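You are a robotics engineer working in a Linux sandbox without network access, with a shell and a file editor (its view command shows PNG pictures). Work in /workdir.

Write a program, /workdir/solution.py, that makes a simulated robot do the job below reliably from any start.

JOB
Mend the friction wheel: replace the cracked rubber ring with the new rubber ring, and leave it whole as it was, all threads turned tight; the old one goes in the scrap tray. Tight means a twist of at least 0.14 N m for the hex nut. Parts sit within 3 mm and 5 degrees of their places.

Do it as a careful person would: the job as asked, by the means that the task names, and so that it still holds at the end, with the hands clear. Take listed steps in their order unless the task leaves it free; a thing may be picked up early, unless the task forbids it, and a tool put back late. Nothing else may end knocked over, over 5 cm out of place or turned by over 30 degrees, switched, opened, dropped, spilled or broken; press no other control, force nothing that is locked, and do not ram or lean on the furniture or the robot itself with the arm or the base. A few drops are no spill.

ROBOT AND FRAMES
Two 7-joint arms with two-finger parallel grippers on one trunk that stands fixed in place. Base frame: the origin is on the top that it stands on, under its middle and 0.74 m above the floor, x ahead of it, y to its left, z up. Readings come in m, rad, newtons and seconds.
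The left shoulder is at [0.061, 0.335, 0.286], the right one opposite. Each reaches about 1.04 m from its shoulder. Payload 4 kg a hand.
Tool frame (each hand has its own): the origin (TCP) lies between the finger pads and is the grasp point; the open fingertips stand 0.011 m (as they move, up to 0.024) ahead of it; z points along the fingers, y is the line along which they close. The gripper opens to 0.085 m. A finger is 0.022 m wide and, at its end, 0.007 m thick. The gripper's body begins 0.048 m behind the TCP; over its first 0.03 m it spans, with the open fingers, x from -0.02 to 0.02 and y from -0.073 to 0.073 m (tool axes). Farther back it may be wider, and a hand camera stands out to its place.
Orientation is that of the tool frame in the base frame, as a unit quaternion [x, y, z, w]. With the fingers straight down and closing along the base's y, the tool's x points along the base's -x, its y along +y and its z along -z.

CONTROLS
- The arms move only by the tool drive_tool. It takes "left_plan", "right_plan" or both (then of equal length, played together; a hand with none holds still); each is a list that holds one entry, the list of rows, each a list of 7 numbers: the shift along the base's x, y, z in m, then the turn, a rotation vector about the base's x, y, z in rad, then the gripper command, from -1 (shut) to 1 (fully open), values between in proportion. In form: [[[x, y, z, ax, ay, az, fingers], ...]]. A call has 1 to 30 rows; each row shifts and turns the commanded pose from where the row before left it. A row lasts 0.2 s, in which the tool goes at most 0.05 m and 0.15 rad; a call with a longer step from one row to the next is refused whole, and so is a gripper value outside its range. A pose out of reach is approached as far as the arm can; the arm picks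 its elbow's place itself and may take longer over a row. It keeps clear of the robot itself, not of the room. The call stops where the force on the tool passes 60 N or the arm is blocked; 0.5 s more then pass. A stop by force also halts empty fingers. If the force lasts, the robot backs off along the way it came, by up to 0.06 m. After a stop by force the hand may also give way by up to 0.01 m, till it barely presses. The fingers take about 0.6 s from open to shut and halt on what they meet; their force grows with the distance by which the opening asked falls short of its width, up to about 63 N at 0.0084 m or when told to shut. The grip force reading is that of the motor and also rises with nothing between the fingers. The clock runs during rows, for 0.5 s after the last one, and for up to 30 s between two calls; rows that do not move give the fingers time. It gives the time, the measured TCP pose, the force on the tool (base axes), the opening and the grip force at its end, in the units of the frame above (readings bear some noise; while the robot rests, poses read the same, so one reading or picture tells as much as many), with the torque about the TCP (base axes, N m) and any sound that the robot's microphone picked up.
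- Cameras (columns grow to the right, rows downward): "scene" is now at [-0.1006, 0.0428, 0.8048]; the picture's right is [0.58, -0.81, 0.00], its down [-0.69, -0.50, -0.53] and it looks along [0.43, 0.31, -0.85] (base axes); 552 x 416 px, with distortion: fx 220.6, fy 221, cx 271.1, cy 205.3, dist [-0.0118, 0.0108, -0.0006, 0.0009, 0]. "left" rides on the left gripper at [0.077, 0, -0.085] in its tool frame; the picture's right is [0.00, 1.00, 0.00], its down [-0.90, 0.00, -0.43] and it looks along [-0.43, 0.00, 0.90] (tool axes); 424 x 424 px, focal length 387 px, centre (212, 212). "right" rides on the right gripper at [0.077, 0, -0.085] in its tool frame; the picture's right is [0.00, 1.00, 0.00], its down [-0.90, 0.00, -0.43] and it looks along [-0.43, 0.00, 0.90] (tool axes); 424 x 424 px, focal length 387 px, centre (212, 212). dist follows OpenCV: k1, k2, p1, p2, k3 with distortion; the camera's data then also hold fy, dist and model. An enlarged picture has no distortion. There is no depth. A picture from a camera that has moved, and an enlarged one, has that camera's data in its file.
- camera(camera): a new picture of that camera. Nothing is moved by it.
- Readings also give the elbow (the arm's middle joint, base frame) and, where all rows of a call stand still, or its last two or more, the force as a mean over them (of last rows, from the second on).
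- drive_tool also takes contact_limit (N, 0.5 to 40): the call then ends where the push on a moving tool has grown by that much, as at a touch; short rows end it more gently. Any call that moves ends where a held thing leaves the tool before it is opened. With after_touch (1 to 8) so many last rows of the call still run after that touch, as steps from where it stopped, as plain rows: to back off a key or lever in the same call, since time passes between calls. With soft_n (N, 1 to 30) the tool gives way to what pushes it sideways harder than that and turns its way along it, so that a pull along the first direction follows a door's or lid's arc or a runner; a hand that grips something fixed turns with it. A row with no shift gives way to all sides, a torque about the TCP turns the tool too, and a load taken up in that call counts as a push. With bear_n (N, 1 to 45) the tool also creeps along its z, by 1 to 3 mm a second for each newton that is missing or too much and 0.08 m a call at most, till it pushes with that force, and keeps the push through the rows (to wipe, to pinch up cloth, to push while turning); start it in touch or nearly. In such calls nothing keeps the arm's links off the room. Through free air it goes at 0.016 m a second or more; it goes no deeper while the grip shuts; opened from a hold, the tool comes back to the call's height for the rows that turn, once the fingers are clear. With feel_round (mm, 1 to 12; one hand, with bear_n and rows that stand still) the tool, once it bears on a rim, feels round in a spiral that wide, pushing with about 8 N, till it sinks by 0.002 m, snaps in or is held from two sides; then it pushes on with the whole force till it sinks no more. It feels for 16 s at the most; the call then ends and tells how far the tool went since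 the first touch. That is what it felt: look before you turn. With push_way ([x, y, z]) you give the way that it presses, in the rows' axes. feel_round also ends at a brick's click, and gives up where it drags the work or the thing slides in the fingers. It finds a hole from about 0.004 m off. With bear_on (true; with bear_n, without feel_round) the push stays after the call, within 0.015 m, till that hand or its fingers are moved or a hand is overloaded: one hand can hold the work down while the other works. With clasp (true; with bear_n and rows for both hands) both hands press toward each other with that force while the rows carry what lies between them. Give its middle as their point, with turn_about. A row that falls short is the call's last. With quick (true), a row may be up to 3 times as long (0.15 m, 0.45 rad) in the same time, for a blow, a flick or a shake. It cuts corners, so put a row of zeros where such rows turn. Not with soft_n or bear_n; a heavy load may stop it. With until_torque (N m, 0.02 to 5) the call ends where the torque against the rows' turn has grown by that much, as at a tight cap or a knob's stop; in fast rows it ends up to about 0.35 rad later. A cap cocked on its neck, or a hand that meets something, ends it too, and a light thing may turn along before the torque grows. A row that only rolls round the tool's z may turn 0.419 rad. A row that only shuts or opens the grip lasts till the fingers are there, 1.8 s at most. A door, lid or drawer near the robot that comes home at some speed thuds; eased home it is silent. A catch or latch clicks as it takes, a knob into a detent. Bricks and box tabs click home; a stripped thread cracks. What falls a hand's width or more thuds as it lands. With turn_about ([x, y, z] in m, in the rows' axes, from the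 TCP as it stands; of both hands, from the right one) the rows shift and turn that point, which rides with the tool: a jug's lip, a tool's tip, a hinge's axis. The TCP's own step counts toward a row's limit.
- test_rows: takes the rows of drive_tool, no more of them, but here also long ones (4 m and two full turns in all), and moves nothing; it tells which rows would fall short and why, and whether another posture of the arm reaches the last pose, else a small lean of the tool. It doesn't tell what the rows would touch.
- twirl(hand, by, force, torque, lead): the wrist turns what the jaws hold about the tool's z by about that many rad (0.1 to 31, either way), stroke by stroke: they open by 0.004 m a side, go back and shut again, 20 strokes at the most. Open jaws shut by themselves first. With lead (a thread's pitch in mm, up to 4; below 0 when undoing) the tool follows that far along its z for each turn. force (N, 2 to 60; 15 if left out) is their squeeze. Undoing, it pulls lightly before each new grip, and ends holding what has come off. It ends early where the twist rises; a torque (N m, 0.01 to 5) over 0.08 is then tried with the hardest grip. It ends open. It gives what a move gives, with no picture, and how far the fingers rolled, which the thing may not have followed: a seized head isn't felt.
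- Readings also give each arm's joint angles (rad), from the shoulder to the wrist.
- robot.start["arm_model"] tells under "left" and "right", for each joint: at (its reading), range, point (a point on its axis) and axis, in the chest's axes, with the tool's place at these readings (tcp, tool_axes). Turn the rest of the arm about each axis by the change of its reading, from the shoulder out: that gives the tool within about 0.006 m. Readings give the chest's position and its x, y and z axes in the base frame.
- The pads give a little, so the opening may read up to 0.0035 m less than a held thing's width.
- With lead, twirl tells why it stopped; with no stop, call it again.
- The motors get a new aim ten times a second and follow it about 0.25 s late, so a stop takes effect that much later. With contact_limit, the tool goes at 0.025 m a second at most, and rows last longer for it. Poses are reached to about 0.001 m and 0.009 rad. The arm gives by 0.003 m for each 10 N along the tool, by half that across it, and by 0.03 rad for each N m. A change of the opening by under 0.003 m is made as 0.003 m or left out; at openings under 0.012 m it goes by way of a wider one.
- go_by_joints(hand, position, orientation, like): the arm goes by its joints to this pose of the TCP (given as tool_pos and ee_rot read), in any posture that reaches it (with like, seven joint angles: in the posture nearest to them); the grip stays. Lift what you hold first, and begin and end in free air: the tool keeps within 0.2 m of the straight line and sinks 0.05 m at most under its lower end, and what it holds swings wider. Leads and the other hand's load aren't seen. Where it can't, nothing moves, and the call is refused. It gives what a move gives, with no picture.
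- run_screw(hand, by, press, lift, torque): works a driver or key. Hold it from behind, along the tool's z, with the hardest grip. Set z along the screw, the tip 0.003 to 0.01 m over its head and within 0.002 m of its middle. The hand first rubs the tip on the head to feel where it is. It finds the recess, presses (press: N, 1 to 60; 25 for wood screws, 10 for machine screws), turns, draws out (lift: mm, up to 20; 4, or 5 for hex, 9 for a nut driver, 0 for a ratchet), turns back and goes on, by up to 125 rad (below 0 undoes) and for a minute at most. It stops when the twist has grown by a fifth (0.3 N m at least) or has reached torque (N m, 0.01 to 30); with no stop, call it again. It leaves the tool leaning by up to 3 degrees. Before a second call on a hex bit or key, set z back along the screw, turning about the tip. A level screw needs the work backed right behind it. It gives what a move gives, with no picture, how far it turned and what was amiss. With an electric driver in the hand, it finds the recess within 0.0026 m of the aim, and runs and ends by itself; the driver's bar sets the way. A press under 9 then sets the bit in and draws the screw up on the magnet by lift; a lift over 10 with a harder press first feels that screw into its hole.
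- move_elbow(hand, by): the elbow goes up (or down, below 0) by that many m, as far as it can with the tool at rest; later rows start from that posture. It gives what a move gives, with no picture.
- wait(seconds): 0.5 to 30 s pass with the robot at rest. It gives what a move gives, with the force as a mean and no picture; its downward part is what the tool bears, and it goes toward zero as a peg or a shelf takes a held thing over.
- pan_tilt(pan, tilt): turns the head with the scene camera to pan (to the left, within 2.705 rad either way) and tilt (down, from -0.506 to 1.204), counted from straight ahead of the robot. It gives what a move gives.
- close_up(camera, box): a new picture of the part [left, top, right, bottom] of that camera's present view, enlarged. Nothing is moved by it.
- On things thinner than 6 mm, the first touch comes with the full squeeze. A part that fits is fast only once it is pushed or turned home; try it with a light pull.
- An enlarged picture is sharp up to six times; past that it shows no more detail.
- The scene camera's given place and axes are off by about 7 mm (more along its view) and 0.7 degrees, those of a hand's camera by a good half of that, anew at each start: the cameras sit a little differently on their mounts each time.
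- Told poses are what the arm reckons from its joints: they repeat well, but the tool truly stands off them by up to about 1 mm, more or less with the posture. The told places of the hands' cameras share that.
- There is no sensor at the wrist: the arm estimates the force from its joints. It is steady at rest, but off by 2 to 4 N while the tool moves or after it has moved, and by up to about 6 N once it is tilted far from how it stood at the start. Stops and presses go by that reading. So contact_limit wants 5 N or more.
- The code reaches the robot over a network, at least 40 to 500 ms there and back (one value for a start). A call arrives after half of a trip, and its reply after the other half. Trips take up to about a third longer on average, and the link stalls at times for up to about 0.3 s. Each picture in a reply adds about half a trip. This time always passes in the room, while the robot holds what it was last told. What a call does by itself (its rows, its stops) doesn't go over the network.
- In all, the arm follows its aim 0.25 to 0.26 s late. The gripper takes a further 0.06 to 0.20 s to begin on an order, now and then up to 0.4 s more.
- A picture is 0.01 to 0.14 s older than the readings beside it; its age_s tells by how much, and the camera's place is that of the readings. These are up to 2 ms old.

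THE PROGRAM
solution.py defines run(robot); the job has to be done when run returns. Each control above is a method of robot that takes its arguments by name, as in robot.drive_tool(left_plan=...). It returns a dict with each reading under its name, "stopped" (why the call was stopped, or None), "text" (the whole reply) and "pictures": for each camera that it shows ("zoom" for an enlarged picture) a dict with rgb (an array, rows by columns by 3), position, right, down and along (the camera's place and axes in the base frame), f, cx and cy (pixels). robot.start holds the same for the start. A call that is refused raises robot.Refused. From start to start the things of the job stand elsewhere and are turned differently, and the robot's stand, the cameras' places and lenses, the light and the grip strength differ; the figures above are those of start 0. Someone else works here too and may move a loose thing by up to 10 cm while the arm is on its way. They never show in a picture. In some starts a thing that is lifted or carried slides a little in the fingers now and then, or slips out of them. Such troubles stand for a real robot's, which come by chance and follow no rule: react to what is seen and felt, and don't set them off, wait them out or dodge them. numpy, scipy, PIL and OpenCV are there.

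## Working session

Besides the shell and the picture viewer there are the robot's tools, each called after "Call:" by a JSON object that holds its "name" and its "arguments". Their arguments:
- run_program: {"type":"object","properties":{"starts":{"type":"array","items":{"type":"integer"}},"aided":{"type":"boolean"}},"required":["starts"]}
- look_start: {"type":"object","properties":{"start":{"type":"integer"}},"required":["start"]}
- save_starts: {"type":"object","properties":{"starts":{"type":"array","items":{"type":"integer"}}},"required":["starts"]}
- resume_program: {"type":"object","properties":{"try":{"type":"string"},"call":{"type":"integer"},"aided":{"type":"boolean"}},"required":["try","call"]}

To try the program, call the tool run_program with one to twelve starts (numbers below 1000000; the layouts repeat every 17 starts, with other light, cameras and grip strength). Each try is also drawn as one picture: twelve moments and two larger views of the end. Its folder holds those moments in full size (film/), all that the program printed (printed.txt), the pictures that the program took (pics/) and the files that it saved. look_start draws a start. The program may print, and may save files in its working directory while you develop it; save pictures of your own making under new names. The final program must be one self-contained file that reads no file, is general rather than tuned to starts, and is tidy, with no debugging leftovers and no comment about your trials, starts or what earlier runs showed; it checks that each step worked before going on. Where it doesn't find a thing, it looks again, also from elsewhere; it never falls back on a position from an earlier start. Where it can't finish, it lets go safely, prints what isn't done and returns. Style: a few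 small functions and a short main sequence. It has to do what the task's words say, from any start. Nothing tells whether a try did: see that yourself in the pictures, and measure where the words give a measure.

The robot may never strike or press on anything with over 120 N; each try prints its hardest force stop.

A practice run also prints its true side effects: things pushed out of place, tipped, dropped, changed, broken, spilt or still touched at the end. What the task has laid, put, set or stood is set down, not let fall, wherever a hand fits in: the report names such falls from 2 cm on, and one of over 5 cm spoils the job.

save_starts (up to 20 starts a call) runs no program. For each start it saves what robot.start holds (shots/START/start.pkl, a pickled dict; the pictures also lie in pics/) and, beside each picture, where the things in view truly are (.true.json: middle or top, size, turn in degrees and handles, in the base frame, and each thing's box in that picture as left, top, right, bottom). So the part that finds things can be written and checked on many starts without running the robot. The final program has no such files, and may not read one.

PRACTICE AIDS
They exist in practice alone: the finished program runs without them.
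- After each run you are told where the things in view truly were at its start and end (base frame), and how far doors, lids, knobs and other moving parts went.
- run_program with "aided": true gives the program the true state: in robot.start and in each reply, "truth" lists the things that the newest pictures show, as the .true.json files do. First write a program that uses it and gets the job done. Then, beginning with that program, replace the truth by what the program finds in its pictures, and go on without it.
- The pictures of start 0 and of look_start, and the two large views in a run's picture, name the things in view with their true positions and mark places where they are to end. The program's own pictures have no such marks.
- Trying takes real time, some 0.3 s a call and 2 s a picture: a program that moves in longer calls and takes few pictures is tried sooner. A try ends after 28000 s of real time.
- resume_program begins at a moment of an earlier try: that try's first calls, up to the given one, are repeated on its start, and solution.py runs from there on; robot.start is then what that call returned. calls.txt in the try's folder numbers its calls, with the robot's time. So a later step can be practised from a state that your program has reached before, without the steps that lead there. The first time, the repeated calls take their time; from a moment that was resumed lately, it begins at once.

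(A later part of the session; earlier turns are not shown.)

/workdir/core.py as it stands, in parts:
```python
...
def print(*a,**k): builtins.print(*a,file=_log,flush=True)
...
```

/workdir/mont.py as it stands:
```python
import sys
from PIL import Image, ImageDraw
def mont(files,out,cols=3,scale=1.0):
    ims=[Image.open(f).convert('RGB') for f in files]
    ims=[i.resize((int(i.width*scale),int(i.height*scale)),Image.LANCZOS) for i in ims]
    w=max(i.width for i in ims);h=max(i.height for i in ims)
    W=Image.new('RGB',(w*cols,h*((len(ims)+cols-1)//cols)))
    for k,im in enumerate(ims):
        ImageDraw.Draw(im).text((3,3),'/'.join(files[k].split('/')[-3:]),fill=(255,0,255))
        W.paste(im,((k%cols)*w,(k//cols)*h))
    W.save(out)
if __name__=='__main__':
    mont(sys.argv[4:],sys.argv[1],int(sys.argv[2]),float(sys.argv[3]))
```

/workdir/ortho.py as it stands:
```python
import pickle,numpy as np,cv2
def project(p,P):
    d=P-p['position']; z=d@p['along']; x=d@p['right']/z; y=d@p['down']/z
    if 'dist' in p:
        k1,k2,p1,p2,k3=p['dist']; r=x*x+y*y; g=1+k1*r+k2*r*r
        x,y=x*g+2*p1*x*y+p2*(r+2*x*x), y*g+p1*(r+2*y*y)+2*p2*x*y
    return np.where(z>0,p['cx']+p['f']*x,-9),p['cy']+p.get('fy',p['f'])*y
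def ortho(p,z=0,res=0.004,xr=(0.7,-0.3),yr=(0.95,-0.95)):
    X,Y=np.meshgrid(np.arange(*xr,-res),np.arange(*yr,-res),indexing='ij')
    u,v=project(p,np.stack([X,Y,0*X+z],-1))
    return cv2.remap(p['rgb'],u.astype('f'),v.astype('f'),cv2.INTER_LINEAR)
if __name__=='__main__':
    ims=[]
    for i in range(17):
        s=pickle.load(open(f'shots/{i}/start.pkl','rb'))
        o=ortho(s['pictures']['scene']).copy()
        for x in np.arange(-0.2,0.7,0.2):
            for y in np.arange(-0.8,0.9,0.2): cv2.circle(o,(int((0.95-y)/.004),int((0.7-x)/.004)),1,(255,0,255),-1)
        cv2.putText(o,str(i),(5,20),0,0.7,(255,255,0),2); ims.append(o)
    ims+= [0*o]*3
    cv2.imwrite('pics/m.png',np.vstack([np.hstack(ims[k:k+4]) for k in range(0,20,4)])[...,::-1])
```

View /workdir/pics/m.png

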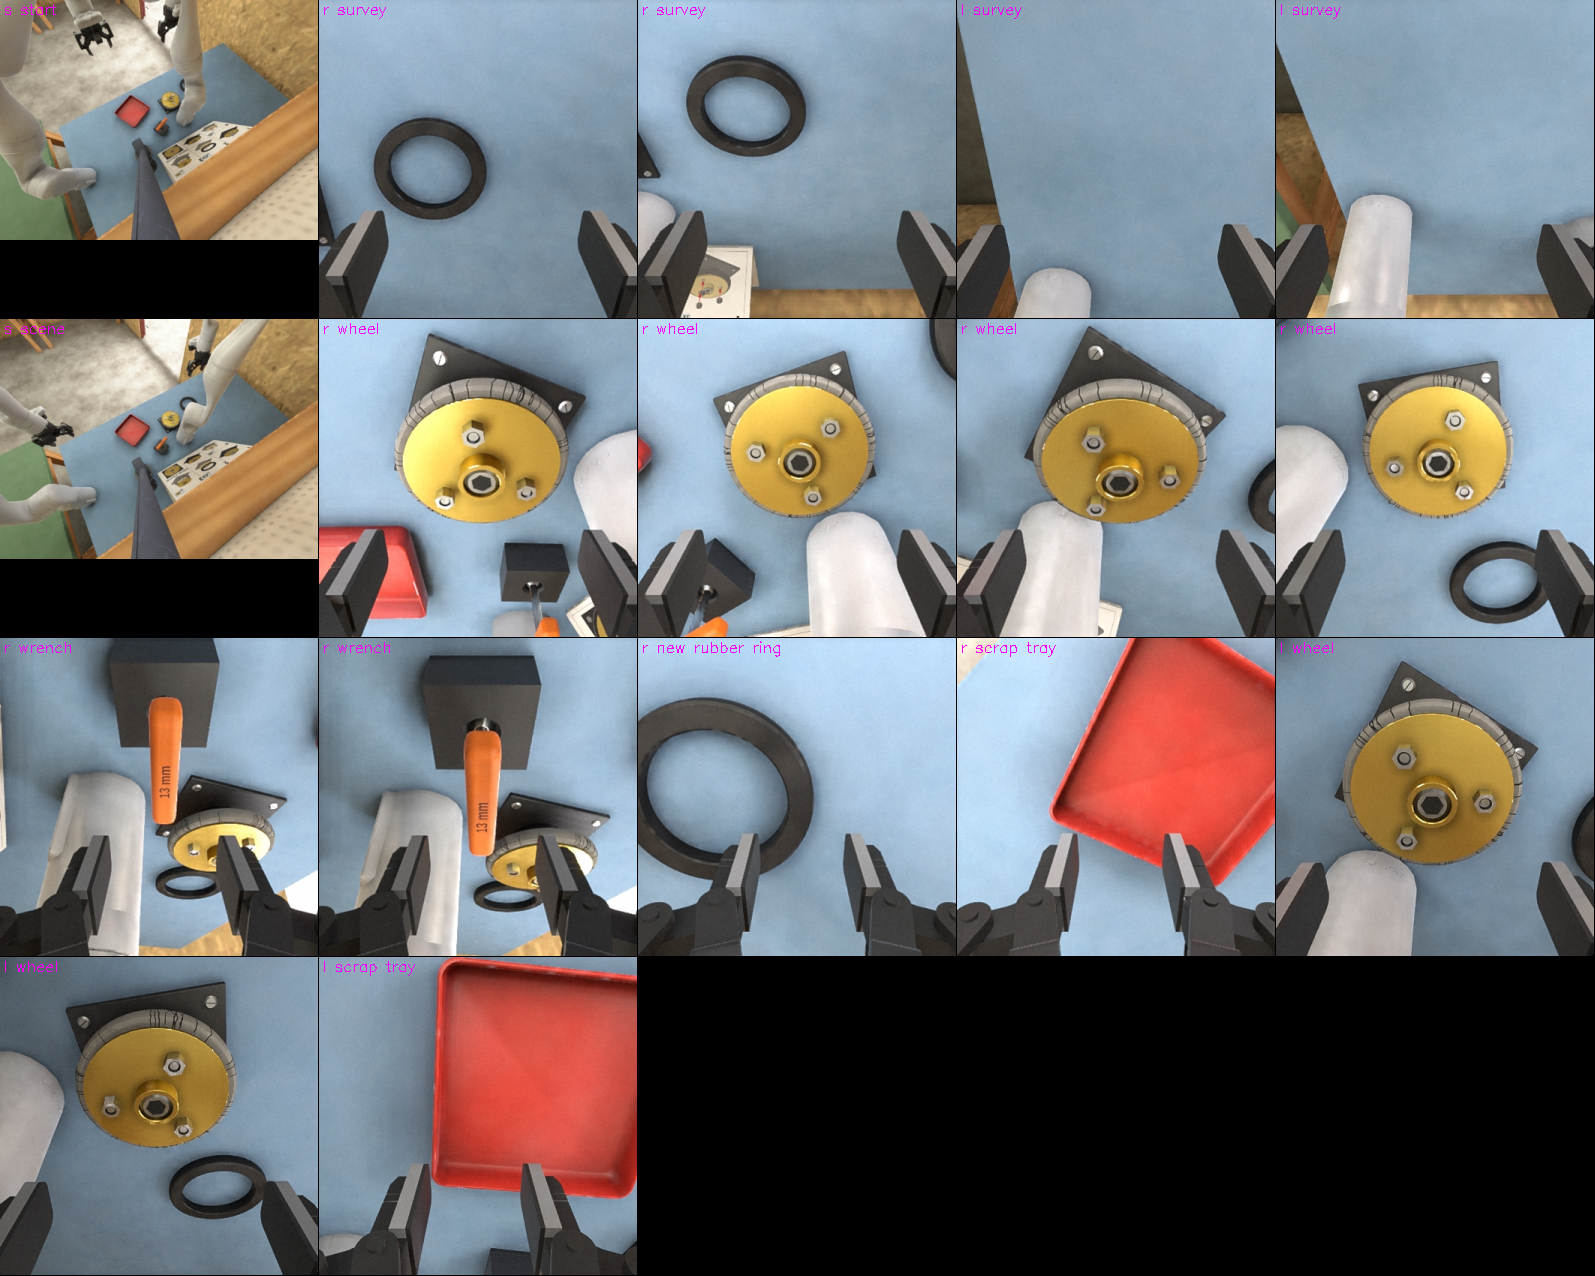

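```bash
cd /workdir && tail -60 runs/021_start12/log.txt | cut -c1-220; tail -12 runs/021_start12/calls.txt | cut -c1-200; ls runs/021_start12
```

```text
   TRUE ('hex nut', [0.27, -0.11, 0.005], 90.0, 0) ('hex nut', [0.315, -0.109, 0.005], 150.0, 0) ('hex nut', [0.217, -0.19, 0.055], -120.0, 0)
s30 l t=740 pt [ 0.2178 -0.1893  0.0496] e [ 0.2  0.4 -0.5] er [-0.1 -0.3 -0.2] yaw 30 F [0.1 0.  1. ] Tz -0.01 w 0.0129 gf 30.2 q7 -1.7 
   TRUE ('hex nut', [0.27, -0.11, 0.005], 90.0, 0) ('hex nut', [0.315, -0.109, 0.005], 150.0, 0) ('hex nut', [0.217, -0.19, 0.055], 180.0, 0)
s31 l t=744 pt [ 0.2178 -0.1892  0.0496] e [ 0.2  0.4 -0.3] er [ 0.2 -0.2  0.1] yaw 30 F [-0.2  1.8  2.8] Tz -0.06 w 0.0129 gf 30.3 q7 -1.705 
   TRUE ('hex nut', [0.27, -0.11, 0.005], 90.0, 0) ('hex nut', [0.315, -0.109, 0.005], 150.0, 0) ('hex nut', [0.217, -0.19, 0.055], 120.0, 0)
s32 l t=748 pt [ 0.219  -0.1882  0.0492] e [ 1.5  1.4 -0.5] er [0.2 0.1 0.3] yaw 30 F [2.  4.4 2.1] Tz -0.09 w 0.0149 gf 40.2 q7 -1.705 
   TRUE ('hex nut', [0.27, -0.11, 0.005], 90.0, 0) ('hex nut', [0.315, -0.109, 0.005], 150.0, 0) ('hex nut', [0.217, -0.19, 0.055], 86.0, 0)
tip [0.0001 0.0006 0.026 ]
   TRUE ('hex nut', [0.27, -0.11, 0.005], 90.0, 0) ('hex nut', [0.219, -0.249, 0.068], 120.0, 1) ('hex nut', [0.217, -0.19, 0.055], 86.0, 0)
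touch l t=765 pt [ 0.2165 -0.2511  0.0573] e [-2.1 -0.8  7.3] er [ 0.1  0.3 -0.2] yaw -30 F [-0.9  1.3  2.4] Tz -0.14 w 0.0129 gf 30.5 q7 -0.565 stopped in row 6 (left hand): the force on the tool changed by as much as w
   TRUE ('hex nut', [0.27, -0.11, 0.005], 90.0, 0) ('hex nut', [0.217, -0.25, 0.062], 120.0, 0) ('hex nut', [0.217, -0.19, 0.055], 86.0, 0)
bear l t=768 pt [ 0.217  -0.2501  0.0574] e [0.5 1.  0.1] er [-0.1 -0.1  0.1] yaw -90 F [-2.1  1.   2.8] Tz 0.03 w 0.0129 gf 30.1 q7 0.316 
   TRUE ('hex nut', [0.27, -0.11, 0.005], 90.0, 0) ('hex nut', [0.217, -0.25, 0.062], 60.0, 0) ('hex nut', [0.217, -0.19, 0.055], 86.0, 0)
pull l t=770 pt [ 0.217  -0.2501  0.0574] e [-1.7  0.2 -6. ] er [ 0.1 -0.  -0. ] yaw -90 F [-2.   0.4  1. ] Tz 0.01 w 0.0129 gf 29.4 q7 0.314 stopped in row 4 (left hand): the force on the tool changed by as much as was 
   TRUE ('hex nut', [0.27, -0.11, 0.005], 90.0, 0) ('hex nut', [0.217, -0.25, 0.062], 60.0, 0) ('hex nut', [0.217, -0.19, 0.055], 86.0, 0)
 l t=773 pt [ 0.2177 -0.2499  0.0567] e [ 0.5  0.1 -0.7] er [ 0.3 -0.4  0.3] yaw -30 F [0.6 1.9 0.9] Tz 0.09 w 0.0191 gf 0.1 q7 -0.6 
   TRUE ('hex nut', [0.27, -0.11, 0.005], 90.0, 0) ('hex nut', [0.217, -0.25, 0.062], 60.0, 0) ('hex nut', [0.217, -0.19, 0.055], 86.0, 0)
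 l t=775 pt [ 0.2183 -0.2519  0.0585] e [-0.4 -1.4  1.1] er [-0.6  0.1 -0.4] yaw -30 F [-3.   1.   1.5] Tz -0.15 w 0.0129 gf 31.0 q7 -0.581 
bear l t=777 pt [ 0.217  -0.2521  0.058 ] e [-1.5 -1.7  0.6] er [-0.1  0.4 -0.2] yaw -90 F [-1.1 -0.8  5.5] Tz -0.04 w 0.0129 gf 30.6 q7 0.302 
pull l t=779 pt [ 0.2171 -0.2521  0.058 ] e [ 0.1 -0.  -6. ] er [-0.2  0.1 -0.2] yaw -90 F [-0.5 -1.1  1. ] Tz -0.03 w 0.0129 gf 30.3 q7 0.3 stopped in row 4 (left hand): the force on the tool changed by as much as was a
   TRUE ('hex nut', [0.27, -0.11, 0.005], 90.0, 0) ('hex nut', [0.217, -0.25, 0.062], 0.0, 0) ('hex nut', [0.217, -0.19, 0.055], 86.0, 0)
 l t=782 pt [ 0.2194 -0.2507  0.0587] e [2.6 1.4 0.7] er [ 0.2  0.4 -0. ] yaw -30 F [1.1 0.3 1.2] Tz -0.03 w 0.0191 gf 0.0 q7 -0.613 
 l t=783 pt [ 0.2176 -0.2516  0.0577] e [-1.2 -1.2 -0.3] er [-0.3 -0.3 -0.1] yaw -30 F [-0.1 -1.1  2. ] Tz -0.08 w 0.0129 gf 32.9 q7 -0.616 
bear l t=786 pt [ 0.2168 -0.2515  0.0575] e [-2.  -1.  -0.5] er [-0.3 -0.2 -0. ] yaw -90 F [-2.4 -0.8  4.2] Tz -0.14 w 0.0129 gf 33.1 q7 0.269 
pull l t=787 pt [ 0.2169 -0.2514  0.0575] e [ 0.   0.1 -6. ] er [-0.  -0.2 -0.2] yaw -90 F [-2.1 -3.5 -2.8] Tz -0.17 w 0.0129 gf 32.4 q7 0.271 
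   TRUE ('hex nut', [0.27, -0.11, 0.005], 90.0, 0) ('hex nut', [0.217, -0.25, 0.062], -60.0, 0) ('hex nut', [0.217, -0.19, 0.055], 86.0, 0)
touch l t=789 pt [ 0.2168 -0.2514  0.0574] e [-1.9 -1.   7.4] er [-0.2 -0.  -0.2] yaw -90 F [-2.7 -1.1  2.4] Tz -0.17 w 0.0129 gf 32.8 q7 0.276 stopped in row 5 (left hand): the force on the tool changed by as much as wa
 l t=792 pt [ 0.2181 -0.2507  0.0577] e [1.4 0.6 0.3] er [0.2 0.3 0.1] yaw -30 F [-0.3  0.7  0.5] Tz -0.14 w 0.0191 gf 0.1 q7 -0.637 
 l t=794 pt [ 0.2173 -0.2514  0.0578] e [-1.4 -1.   0.3] er [-0.2  0.1 -0.3] yaw -30 F [-0.9 -2.9  0.9] Tz 0.0 w 0.0129 gf 29.7 q7 -0.63 
bear l t=796 pt [ 0.2168 -0.251   0.0575] e [-1.8 -0.6  0. ] er [-0.2  0.3 -0.2] yaw -90 F [-1.5  0.9  4.3] Tz -0.26 w 0.0129 gf 30.7 q7 0.26 
pull l t=798 pt [ 0.2168 -0.2511  0.0575] e [ 0.   0.1 -6. ] er [-0.3 -0.  -0.2] yaw -90 F [-0.5  0.2  0.6] Tz -0.16 w 0.0129 gf 30.8 q7 0.26 stopped in row 3 (left hand): the force on the tool changed by as much as was 
   TRUE ('hex nut', [0.27, -0.11, 0.005], 90.0, 0) ('hex nut', [0.217, -0.25, 0.062], -120.0, 0) ('hex nut', [0.217, -0.19, 0.055], 86.0, 0)
 l t=801 pt [ 0.2187 -0.2498  0.0575] e [2.  1.1 0. ] er [0.5 0.2 0.3] yaw -30 F [-0.1  2.8  0.1] Tz -0.08 w 0.0191 gf 0.2 q7 -0.66 
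 l t=802 pt [ 0.2205 -0.2487  0.0895] e [ 1.9  1.4 -0.5] er [0.5 0.2 0.3] yaw -30 F [1.2 1.8 1. ] Tz -0.08 w 0.0191 gf 0.1 q7 -0.665 
tip [-0.0003  0.0001  0.0259]
   TRUE ('hex nut', [0.165, -0.217, 0.068], 120.0, 0) ('hex nut', [0.217, -0.25, 0.062], -119.0, 0) ('hex nut', [0.217, -0.19, 0.055], 86.0, 0)
touch l t=812 pt [ 0.1653 -0.2185  0.0584] e [ 0.3 -0.3  8.4] er [-0.3  0.1 -0.1] yaw 30 F [1.3 1.8 2.5] Tz 0.0 w 0.0132 gf 30.3 q7 -1.585 stopped in row 6 (left hand): the force on the tool changed by as much as was ask
   TRUE ('hex nut', [0.165, -0.218, 0.064], 120.0, 0) ('hex nut', [0.217, -0.25, 0.062], -119.0, 0) ('hex nut', [0.217, -0.19, 0.055], 86.0, 0)
bear l t=815 pt [ 0.1654 -0.221   0.0573] e [ 0.2 -2.4 -1.1] er [-0.3  0.   0.1] yaw -30 F [ 3.  -2.   5.8] Tz -0.01 w 0.0129 gf 30.8 q7 -0.721 
   TRUE ('hex nut', [0.165, -0.22, 0.062], 60.0, 0) ('hex nut', [0.217, -0.25, 0.062], -119.0, 0) ('hex nut', [0.217, -0.19, 0.055], 86.0, 0)
pull l t=816 pt [ 0.1654 -0.2211  0.0573] e [ 0.4 -2.9 -6. ] er [-0.3 -0.1 -0.2] yaw -30 F [2.4 1.3 2. ] Tz -0.01 w 0.0129 gf 30.6 q7 -0.721 stopped in row 3 (left hand): the force on the tool changed by as much as was a
   TRUE ('hex nut', [0.165, -0.22, 0.062], 60.0, 0) ('hex nut', [0.217, -0.25, 0.062], -119.0, 0) ('hex nut', [0.217, -0.19, 0.055], 86.0, 0)
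 l t=819 pt [ 0.1653 -0.2213  0.0572] e [-0.1 -0.1 -0.1] er [-0.2  0.1  0. ] yaw 30 F [1.3 1.7 0.5] Tz -0.07 w 0.0191 gf 0.1 q7 -1.609 
   TRUE ('hex nut', [0.165, -0.22, 0.062], 60.0, 0) ('hex nut', [0.217, -0.25, 0.062], -119.0, 0) ('hex nut', [0.217, -0.19, 0.055], 86.0, 0)
 l t=821 pt [ 0.1664 -0.2198  0.0576] e [ 1.3 -1.8  0.3] er [ 0.1 -0.2  0. ] yaw 30 F [1.3 0.3 0.9] Tz -0.13 w 0.0129 gf 30.5 q7 -1.609 
bear l t=824 pt [ 0.1664 -0.2213  0.0573] e [ 1.3 -3.  -0. ] er [-0.7 -0.3 -0. ] yaw -30 F [ 3.5 -1.9  5.5] Tz -0.17 w 0.0129 gf 30.3 q7 -0.74 
pull l t=825 pt [ 0.1664 -0.2213  0.0573] e [-0.1  0.1 -6. ] er [-0.1 -0.2 -0.1] yaw -30 F [0.8 1.2 0.6] Tz -0.16 w 0.0129 gf 30.8 q7 -0.747 stopped in row 3 (left hand): the force on the tool changed by as much as was a
   TRUE ('hex nut', [0.165, -0.22, 0.062], 0.0, 0) ('hex nut', [0.217, -0.25, 0.062], -119.0, 0) ('hex nut', [0.217, -0.19, 0.055], 86.0, 0)
 l t=828 pt [ 0.1666 -0.2214  0.0575] e [ 0.2 -0.   0.2] er [-0.   0.1  0.3] yaw 30 F [-0.3  0.2  1.1] Tz -0.07 w 0.0191 gf 0.0 q7 -1.639 
 l t=830 pt [ 0.1658 -0.22    0.0574] e [ 0.8 -1.8  0.1] er [-0.4  0.  -0.5] yaw 30 F [ 1.6 -2.8  1.8] Tz 0.01 w 0.0129 gf 30.9 q7 -1.616 
bear l t=832 pt [ 0.1659 -0.2211  0.0573] e [ 0.9 -2.8  0. ] er [-0.5 -0.1 -0.3] yaw -30 F [ 3.4 -2.   4.5] Tz 0.0 w 0.0129 gf 30.5 q7 -0.754 
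pull l t=834 pt [ 0.1659 -0.2211  0.0573] e [-0.   0.1 -6. ] er [-0.4 -0.   0.1] yaw -30 F [1.6 1.4 1.4] Tz 0.02 w 0.0129 gf 30.2 q7 -0.759 stopped in row 3 (left hand): the force on the tool changed by as much as was as
   TRUE ('hex nut', [0.165, -0.22, 0.062], -60.0, 0) ('hex nut', [0.217, -0.25, 0.062], -119.0, 0) ('hex nut', [0.217, -0.19, 0.055], 86.0, 0)
 l t=837 pt [ 0.1661 -0.2214  0.0572] e [ 0.2 -0.3 -0.1] er [0.1 0.1 0. ] yaw 30 F [ 1.7 -0.5  1.4] Tz -0.17 w 0.0191 gf 0.0 q7 -1.648 
 l t=839 pt [ 0.1663 -0.2197  0.0575] e [ 1.1 -1.4  0.2] er [-0.6 -0.4  0.1] yaw 30 F [ 2.3 -1.3  1.6] Tz -0.14 w 0.0129 gf 30.3 q7 -1.639 
bear l t=842 pt [ 0.1663 -0.2213  0.057 ] e [ 1.2 -3.  -0.3] er [-0.5 -0.2 -0.1] yaw -30 F [ 1.  -1.8  5.8] Tz -0.08 w 0.0129 gf 30.7 q7 -0.771 
pull l t=843 pt [ 0.1663 -0.2213  0.057 ] e [-0.  -0.1 -6. ] er [ 0.1 -0.1 -0. ] yaw -30 F [-0.4  2.1  2.2] Tz -0.04 w 0.0129 gf 30.6 q7 -0.777 stopped in row 4 (left hand): the force on the tool changed by as much as wa
   TRUE ('hex nut', [0.165, -0.22, 0.062], -120.0, 0) ('hex nut', [0.217, -0.25, 0.062], -119.0, 0) ('hex nut', [0.217, -0.19, 0.055], 86.0, 0)
 l t=846 pt [ 0.1664 -0.2212  0.0575] e [0.1 0.2 0.5] er [-0.1 -0.1  0.3] yaw 30 F [0.  2.8 1.5] Tz 0.05 w 0.0191 gf 0.0 q7 -1.663 
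 l t=847 pt [ 0.1646 -0.2177  0.0901] e [-0.4  0.4  0.1] er [-0.2 -0.1  0.2] yaw 30 F [-1.3  0.7  1. ] Tz 0.02 w 0.0191 gf 0.1 q7 -1.677 
397 827.9 s drive_tool
398 829.7 s drive_tool
399 832.5 s drive_tool
400 833.9 s drive_tool
401 833.9 s camera
402 836.7 s drive_tool
403 838.7 s drive_tool
404 841.5 s drive_tool
405 843.0 s drive_tool
406 843.1 s camera
407 845.9 s drive_tool
408 846.6 s drive_tool
calls.txt
film
film.png
log.txt
pics
printed.txt
solution.py
```

```bash
cd /workdir && python3 - <<'E'
import pickle,numpy as np,cv2
ims=[]
for s in (17,18,20,21,22,23,24,25):
    d=pickle.load(open(f'runs/023_start{s}/data.pkl','rb'))
    w=[e for e in d if e['tag']=='wheel']
    for e in (w[0],w[-1]):
        ims.append(e['pic']['rgb'][20:320,62:362])
ims=[cv2.resize(i,None,fx=1.3,fy=1.3,interpolation=cv2.INTER_CUBIC) for i in ims]
cv2.imwrite('pics/m.png',np.vstack([np.hstack(ims[k:k+4]) for k in range(0,16,4)])[...,::-1])
E
ls runs/017_start12/pics runs/018_start12/pics runs/020_start12/pics runs/021_start12/pics | grep -c png; cat runs/018_start12/pics/$(ls runs/018_start12/pics | grep json | tail -1)
```

```text
84
{"position": [0.3702, -0.2204, 0.1171], "right": [-0.005, -1.0, 0.0051], "down": [-0.5054, 0.0069, 0.8628], "along": [-0.8628, 0.0018, -0.5055], "f": 387.1, "cx": 212.0, "cy": 212.0, "age_s": 0.042}
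```

View /workdir/pics/m.png

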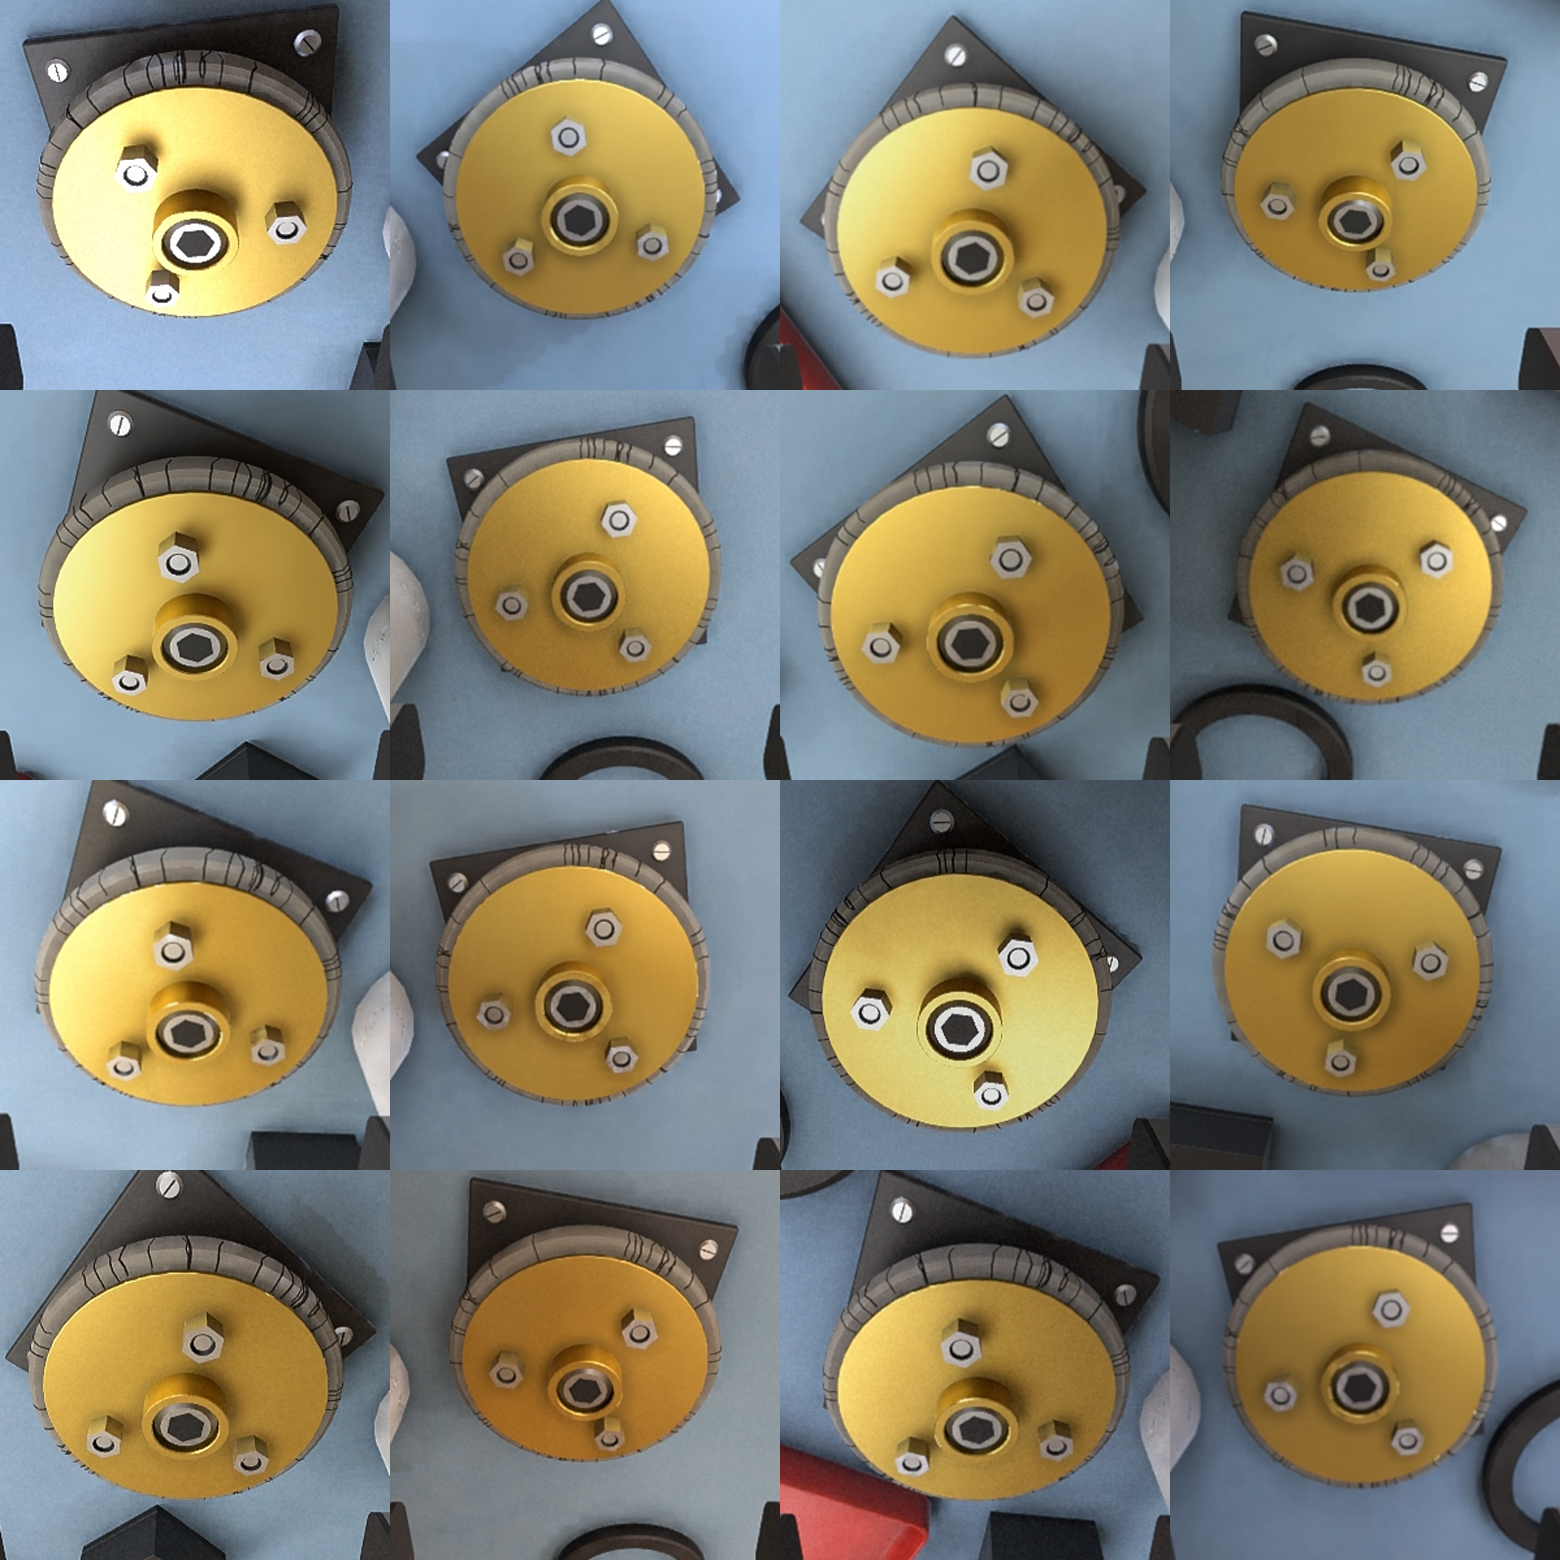

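```bash
cd /workdir && ls runs/017_start12/pics/*.png runs/018_start12/pics/*.png runs/020_start12/pics/*.png runs/021_start12/pics/*.png | grep -v /000_ | wc -l; python3 mont.py pics/m.png 8 0.5 $(ls runs/017_start12/pics/*.png runs/018_start12/pics/*.png runs/020_start12/pics/*.png | grep -v /000_ | grep -v scene | head -48)
```

```text
78
```

View /workdir/pics/m.png

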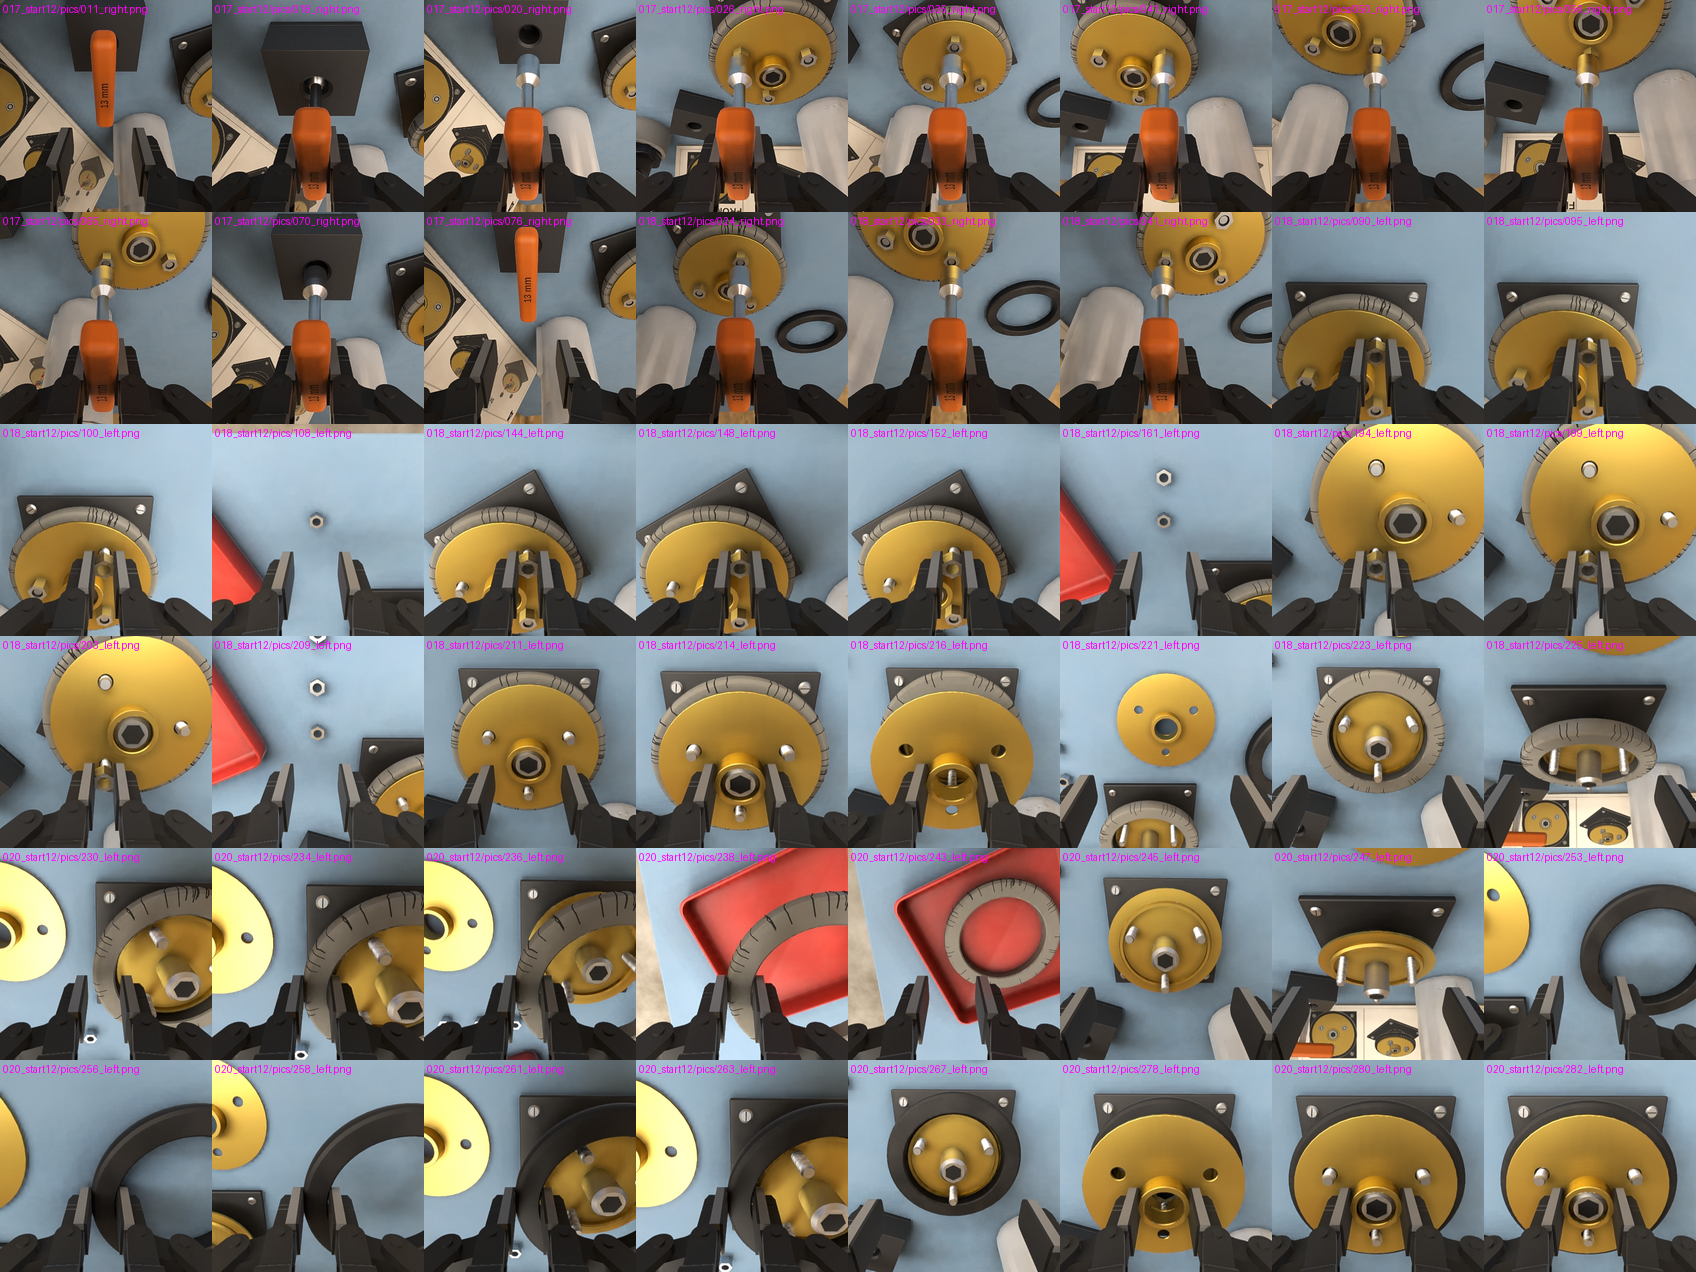

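```bash
cd /workdir && python3 - <<'E'
import pickle,numpy as np,cv2,json,glob
from ortho import *
ims=[]
for i in (10,13,6,0):
    s=pickle.load(open(f'shots/{i}/start.pkl','rb')); ims.append(cv2.resize(s['pictures']['scene']['rgb'],None,fx=1.45,fy=1.45,interpolation=cv2.INTER_CUBIC))
cv2.imwrite('pics/m.png',np.vstack([np.hstack(ims[:2]),np.hstack(ims[2:])])[...,::-1])
for i in range(17):
    T={}
    for f in glob.glob(f'shots/{i}/pics/*.true.json'):
        j=json.load(open(f)); j=j if isinstance(j,list) else j.get('things',j)
        for t in j: T[t['name']]=t
    if 17+i<=25:
        for e in pickle.load(open(f'runs/023_start{17+i}/data.pkl','rb')):
            for t in e['truth']: T[t['name']]=t
    print(i,[(n[:6],T[n]['centre'][:2],T[n]['yaw'],T[n]['size'] if n=='leaflet' else '') for n in ('leaflet','socket wrench','wrench stand','hex nut') if n in T])
E
```

```text
0 [('leafle', [-0.132, 0.357], 96.0, [0.42, 0.193, 0.265]), ('socket', [0.073, 0.467], 85.0, ''), ('wrench', [0.073, 0.467], 85.0, ''), ('hex nu', [0.218, 0.31], 90.0, '')]
1 [('leafle', [-0.1, -0.422], 92.0, [0.42, 0.193, 0.265]), ('socket', [0.064, -0.099], 91.0, ''), ('wrench', [0.064, -0.099], 91.0, ''), ('hex nu', [0.217, -0.24], 90.0, '')]
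2 [('leafle', [-0.147, -0.271], 88.0, [0.42, 0.193, 0.265]), ('socket', [0.075, -0.169], 109.0, ''), ('wrench', [0.075, -0.169], 109.0, ''), ('hex nu', [0.217, -0.29], 90.0, '')]
3 [('leafle', [-0.111, -0.439], 94.0, [0.42, 0.193, 0.265]), ('socket', [0.1, -0.164], 73.0, ''), ('wrench', [0.1, -0.164], 73.0, ''), ('hex nu', [0.217, -0.29], 90.0, '')]
4 [('leafle', [-0.117, -0.291], 84.0, [0.42, 0.193, 0.265]), ('socket', [0.074, -0.152], 92.0, ''), ('wrench', [0.074, -0.152], 92.0, ''), ('hex nu', [0.217, -0.19], 90.0, '')]
5 [('leafle', [-0.133, -0.432], 90.0, [0.42, 0.193, 0.265]), ('socket', [0.068, -0.185], 108.0, ''), ('wrench', [0.068, -0.185], 108.0, ''), ('hex nu', [0.217, -0.29], 90.0, '')]
6 [('leafle', [-0.199, 0.149], 91.0, [0.42, 0.193, 0.265]), ('socket', [0.002, 0.2], 88.0, ''), ('wrench', [0.002, 0.2], 88.0, ''), ('hex nu', [0.168, 0.16], 90.0, '')]
7 [('leafle', [-0.144, -0.339], 90.0, [0.42, 0.193, 0.265]), ('socket', [0.11, -0.126], 80.0, ''), ('wrench', [0.11, -0.126], 80.0, ''), ('hex nu', [0.217, -0.24], 90.0, '')]
8 [('leafle', [-0.136, -0.309], 94.0, [0.42, 0.193, 0.265]), ('socket', [0.105, -0.181], 103.0, ''), ('wrench', [0.105, -0.181], 103.0, ''), ('hex nu', [0.217, -0.29], 90.0, '')]
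9 []
10 [('leafle', [0.449, 0.081], -88.0, [0.42, 0.193, 0.265]), ('socket', [0.255, -0.139], -63.0, ''), ('wrench', [0.255, -0.139], -63.0, '')]
11 []
12 [('hex nu', [0.217, -0.19], 90.0, '')]
13 [('leafle', [0.454, 0.241], -99.0, [0.42, 0.193, 0.265]), ('socket', [0.248, -0.062], -94.0, ''), ('wrench', [0.248, -0.062], -94.0, '')]
14 []
15 []
16 [('socket', [0.133, 0.011], 101.0, '')]
```

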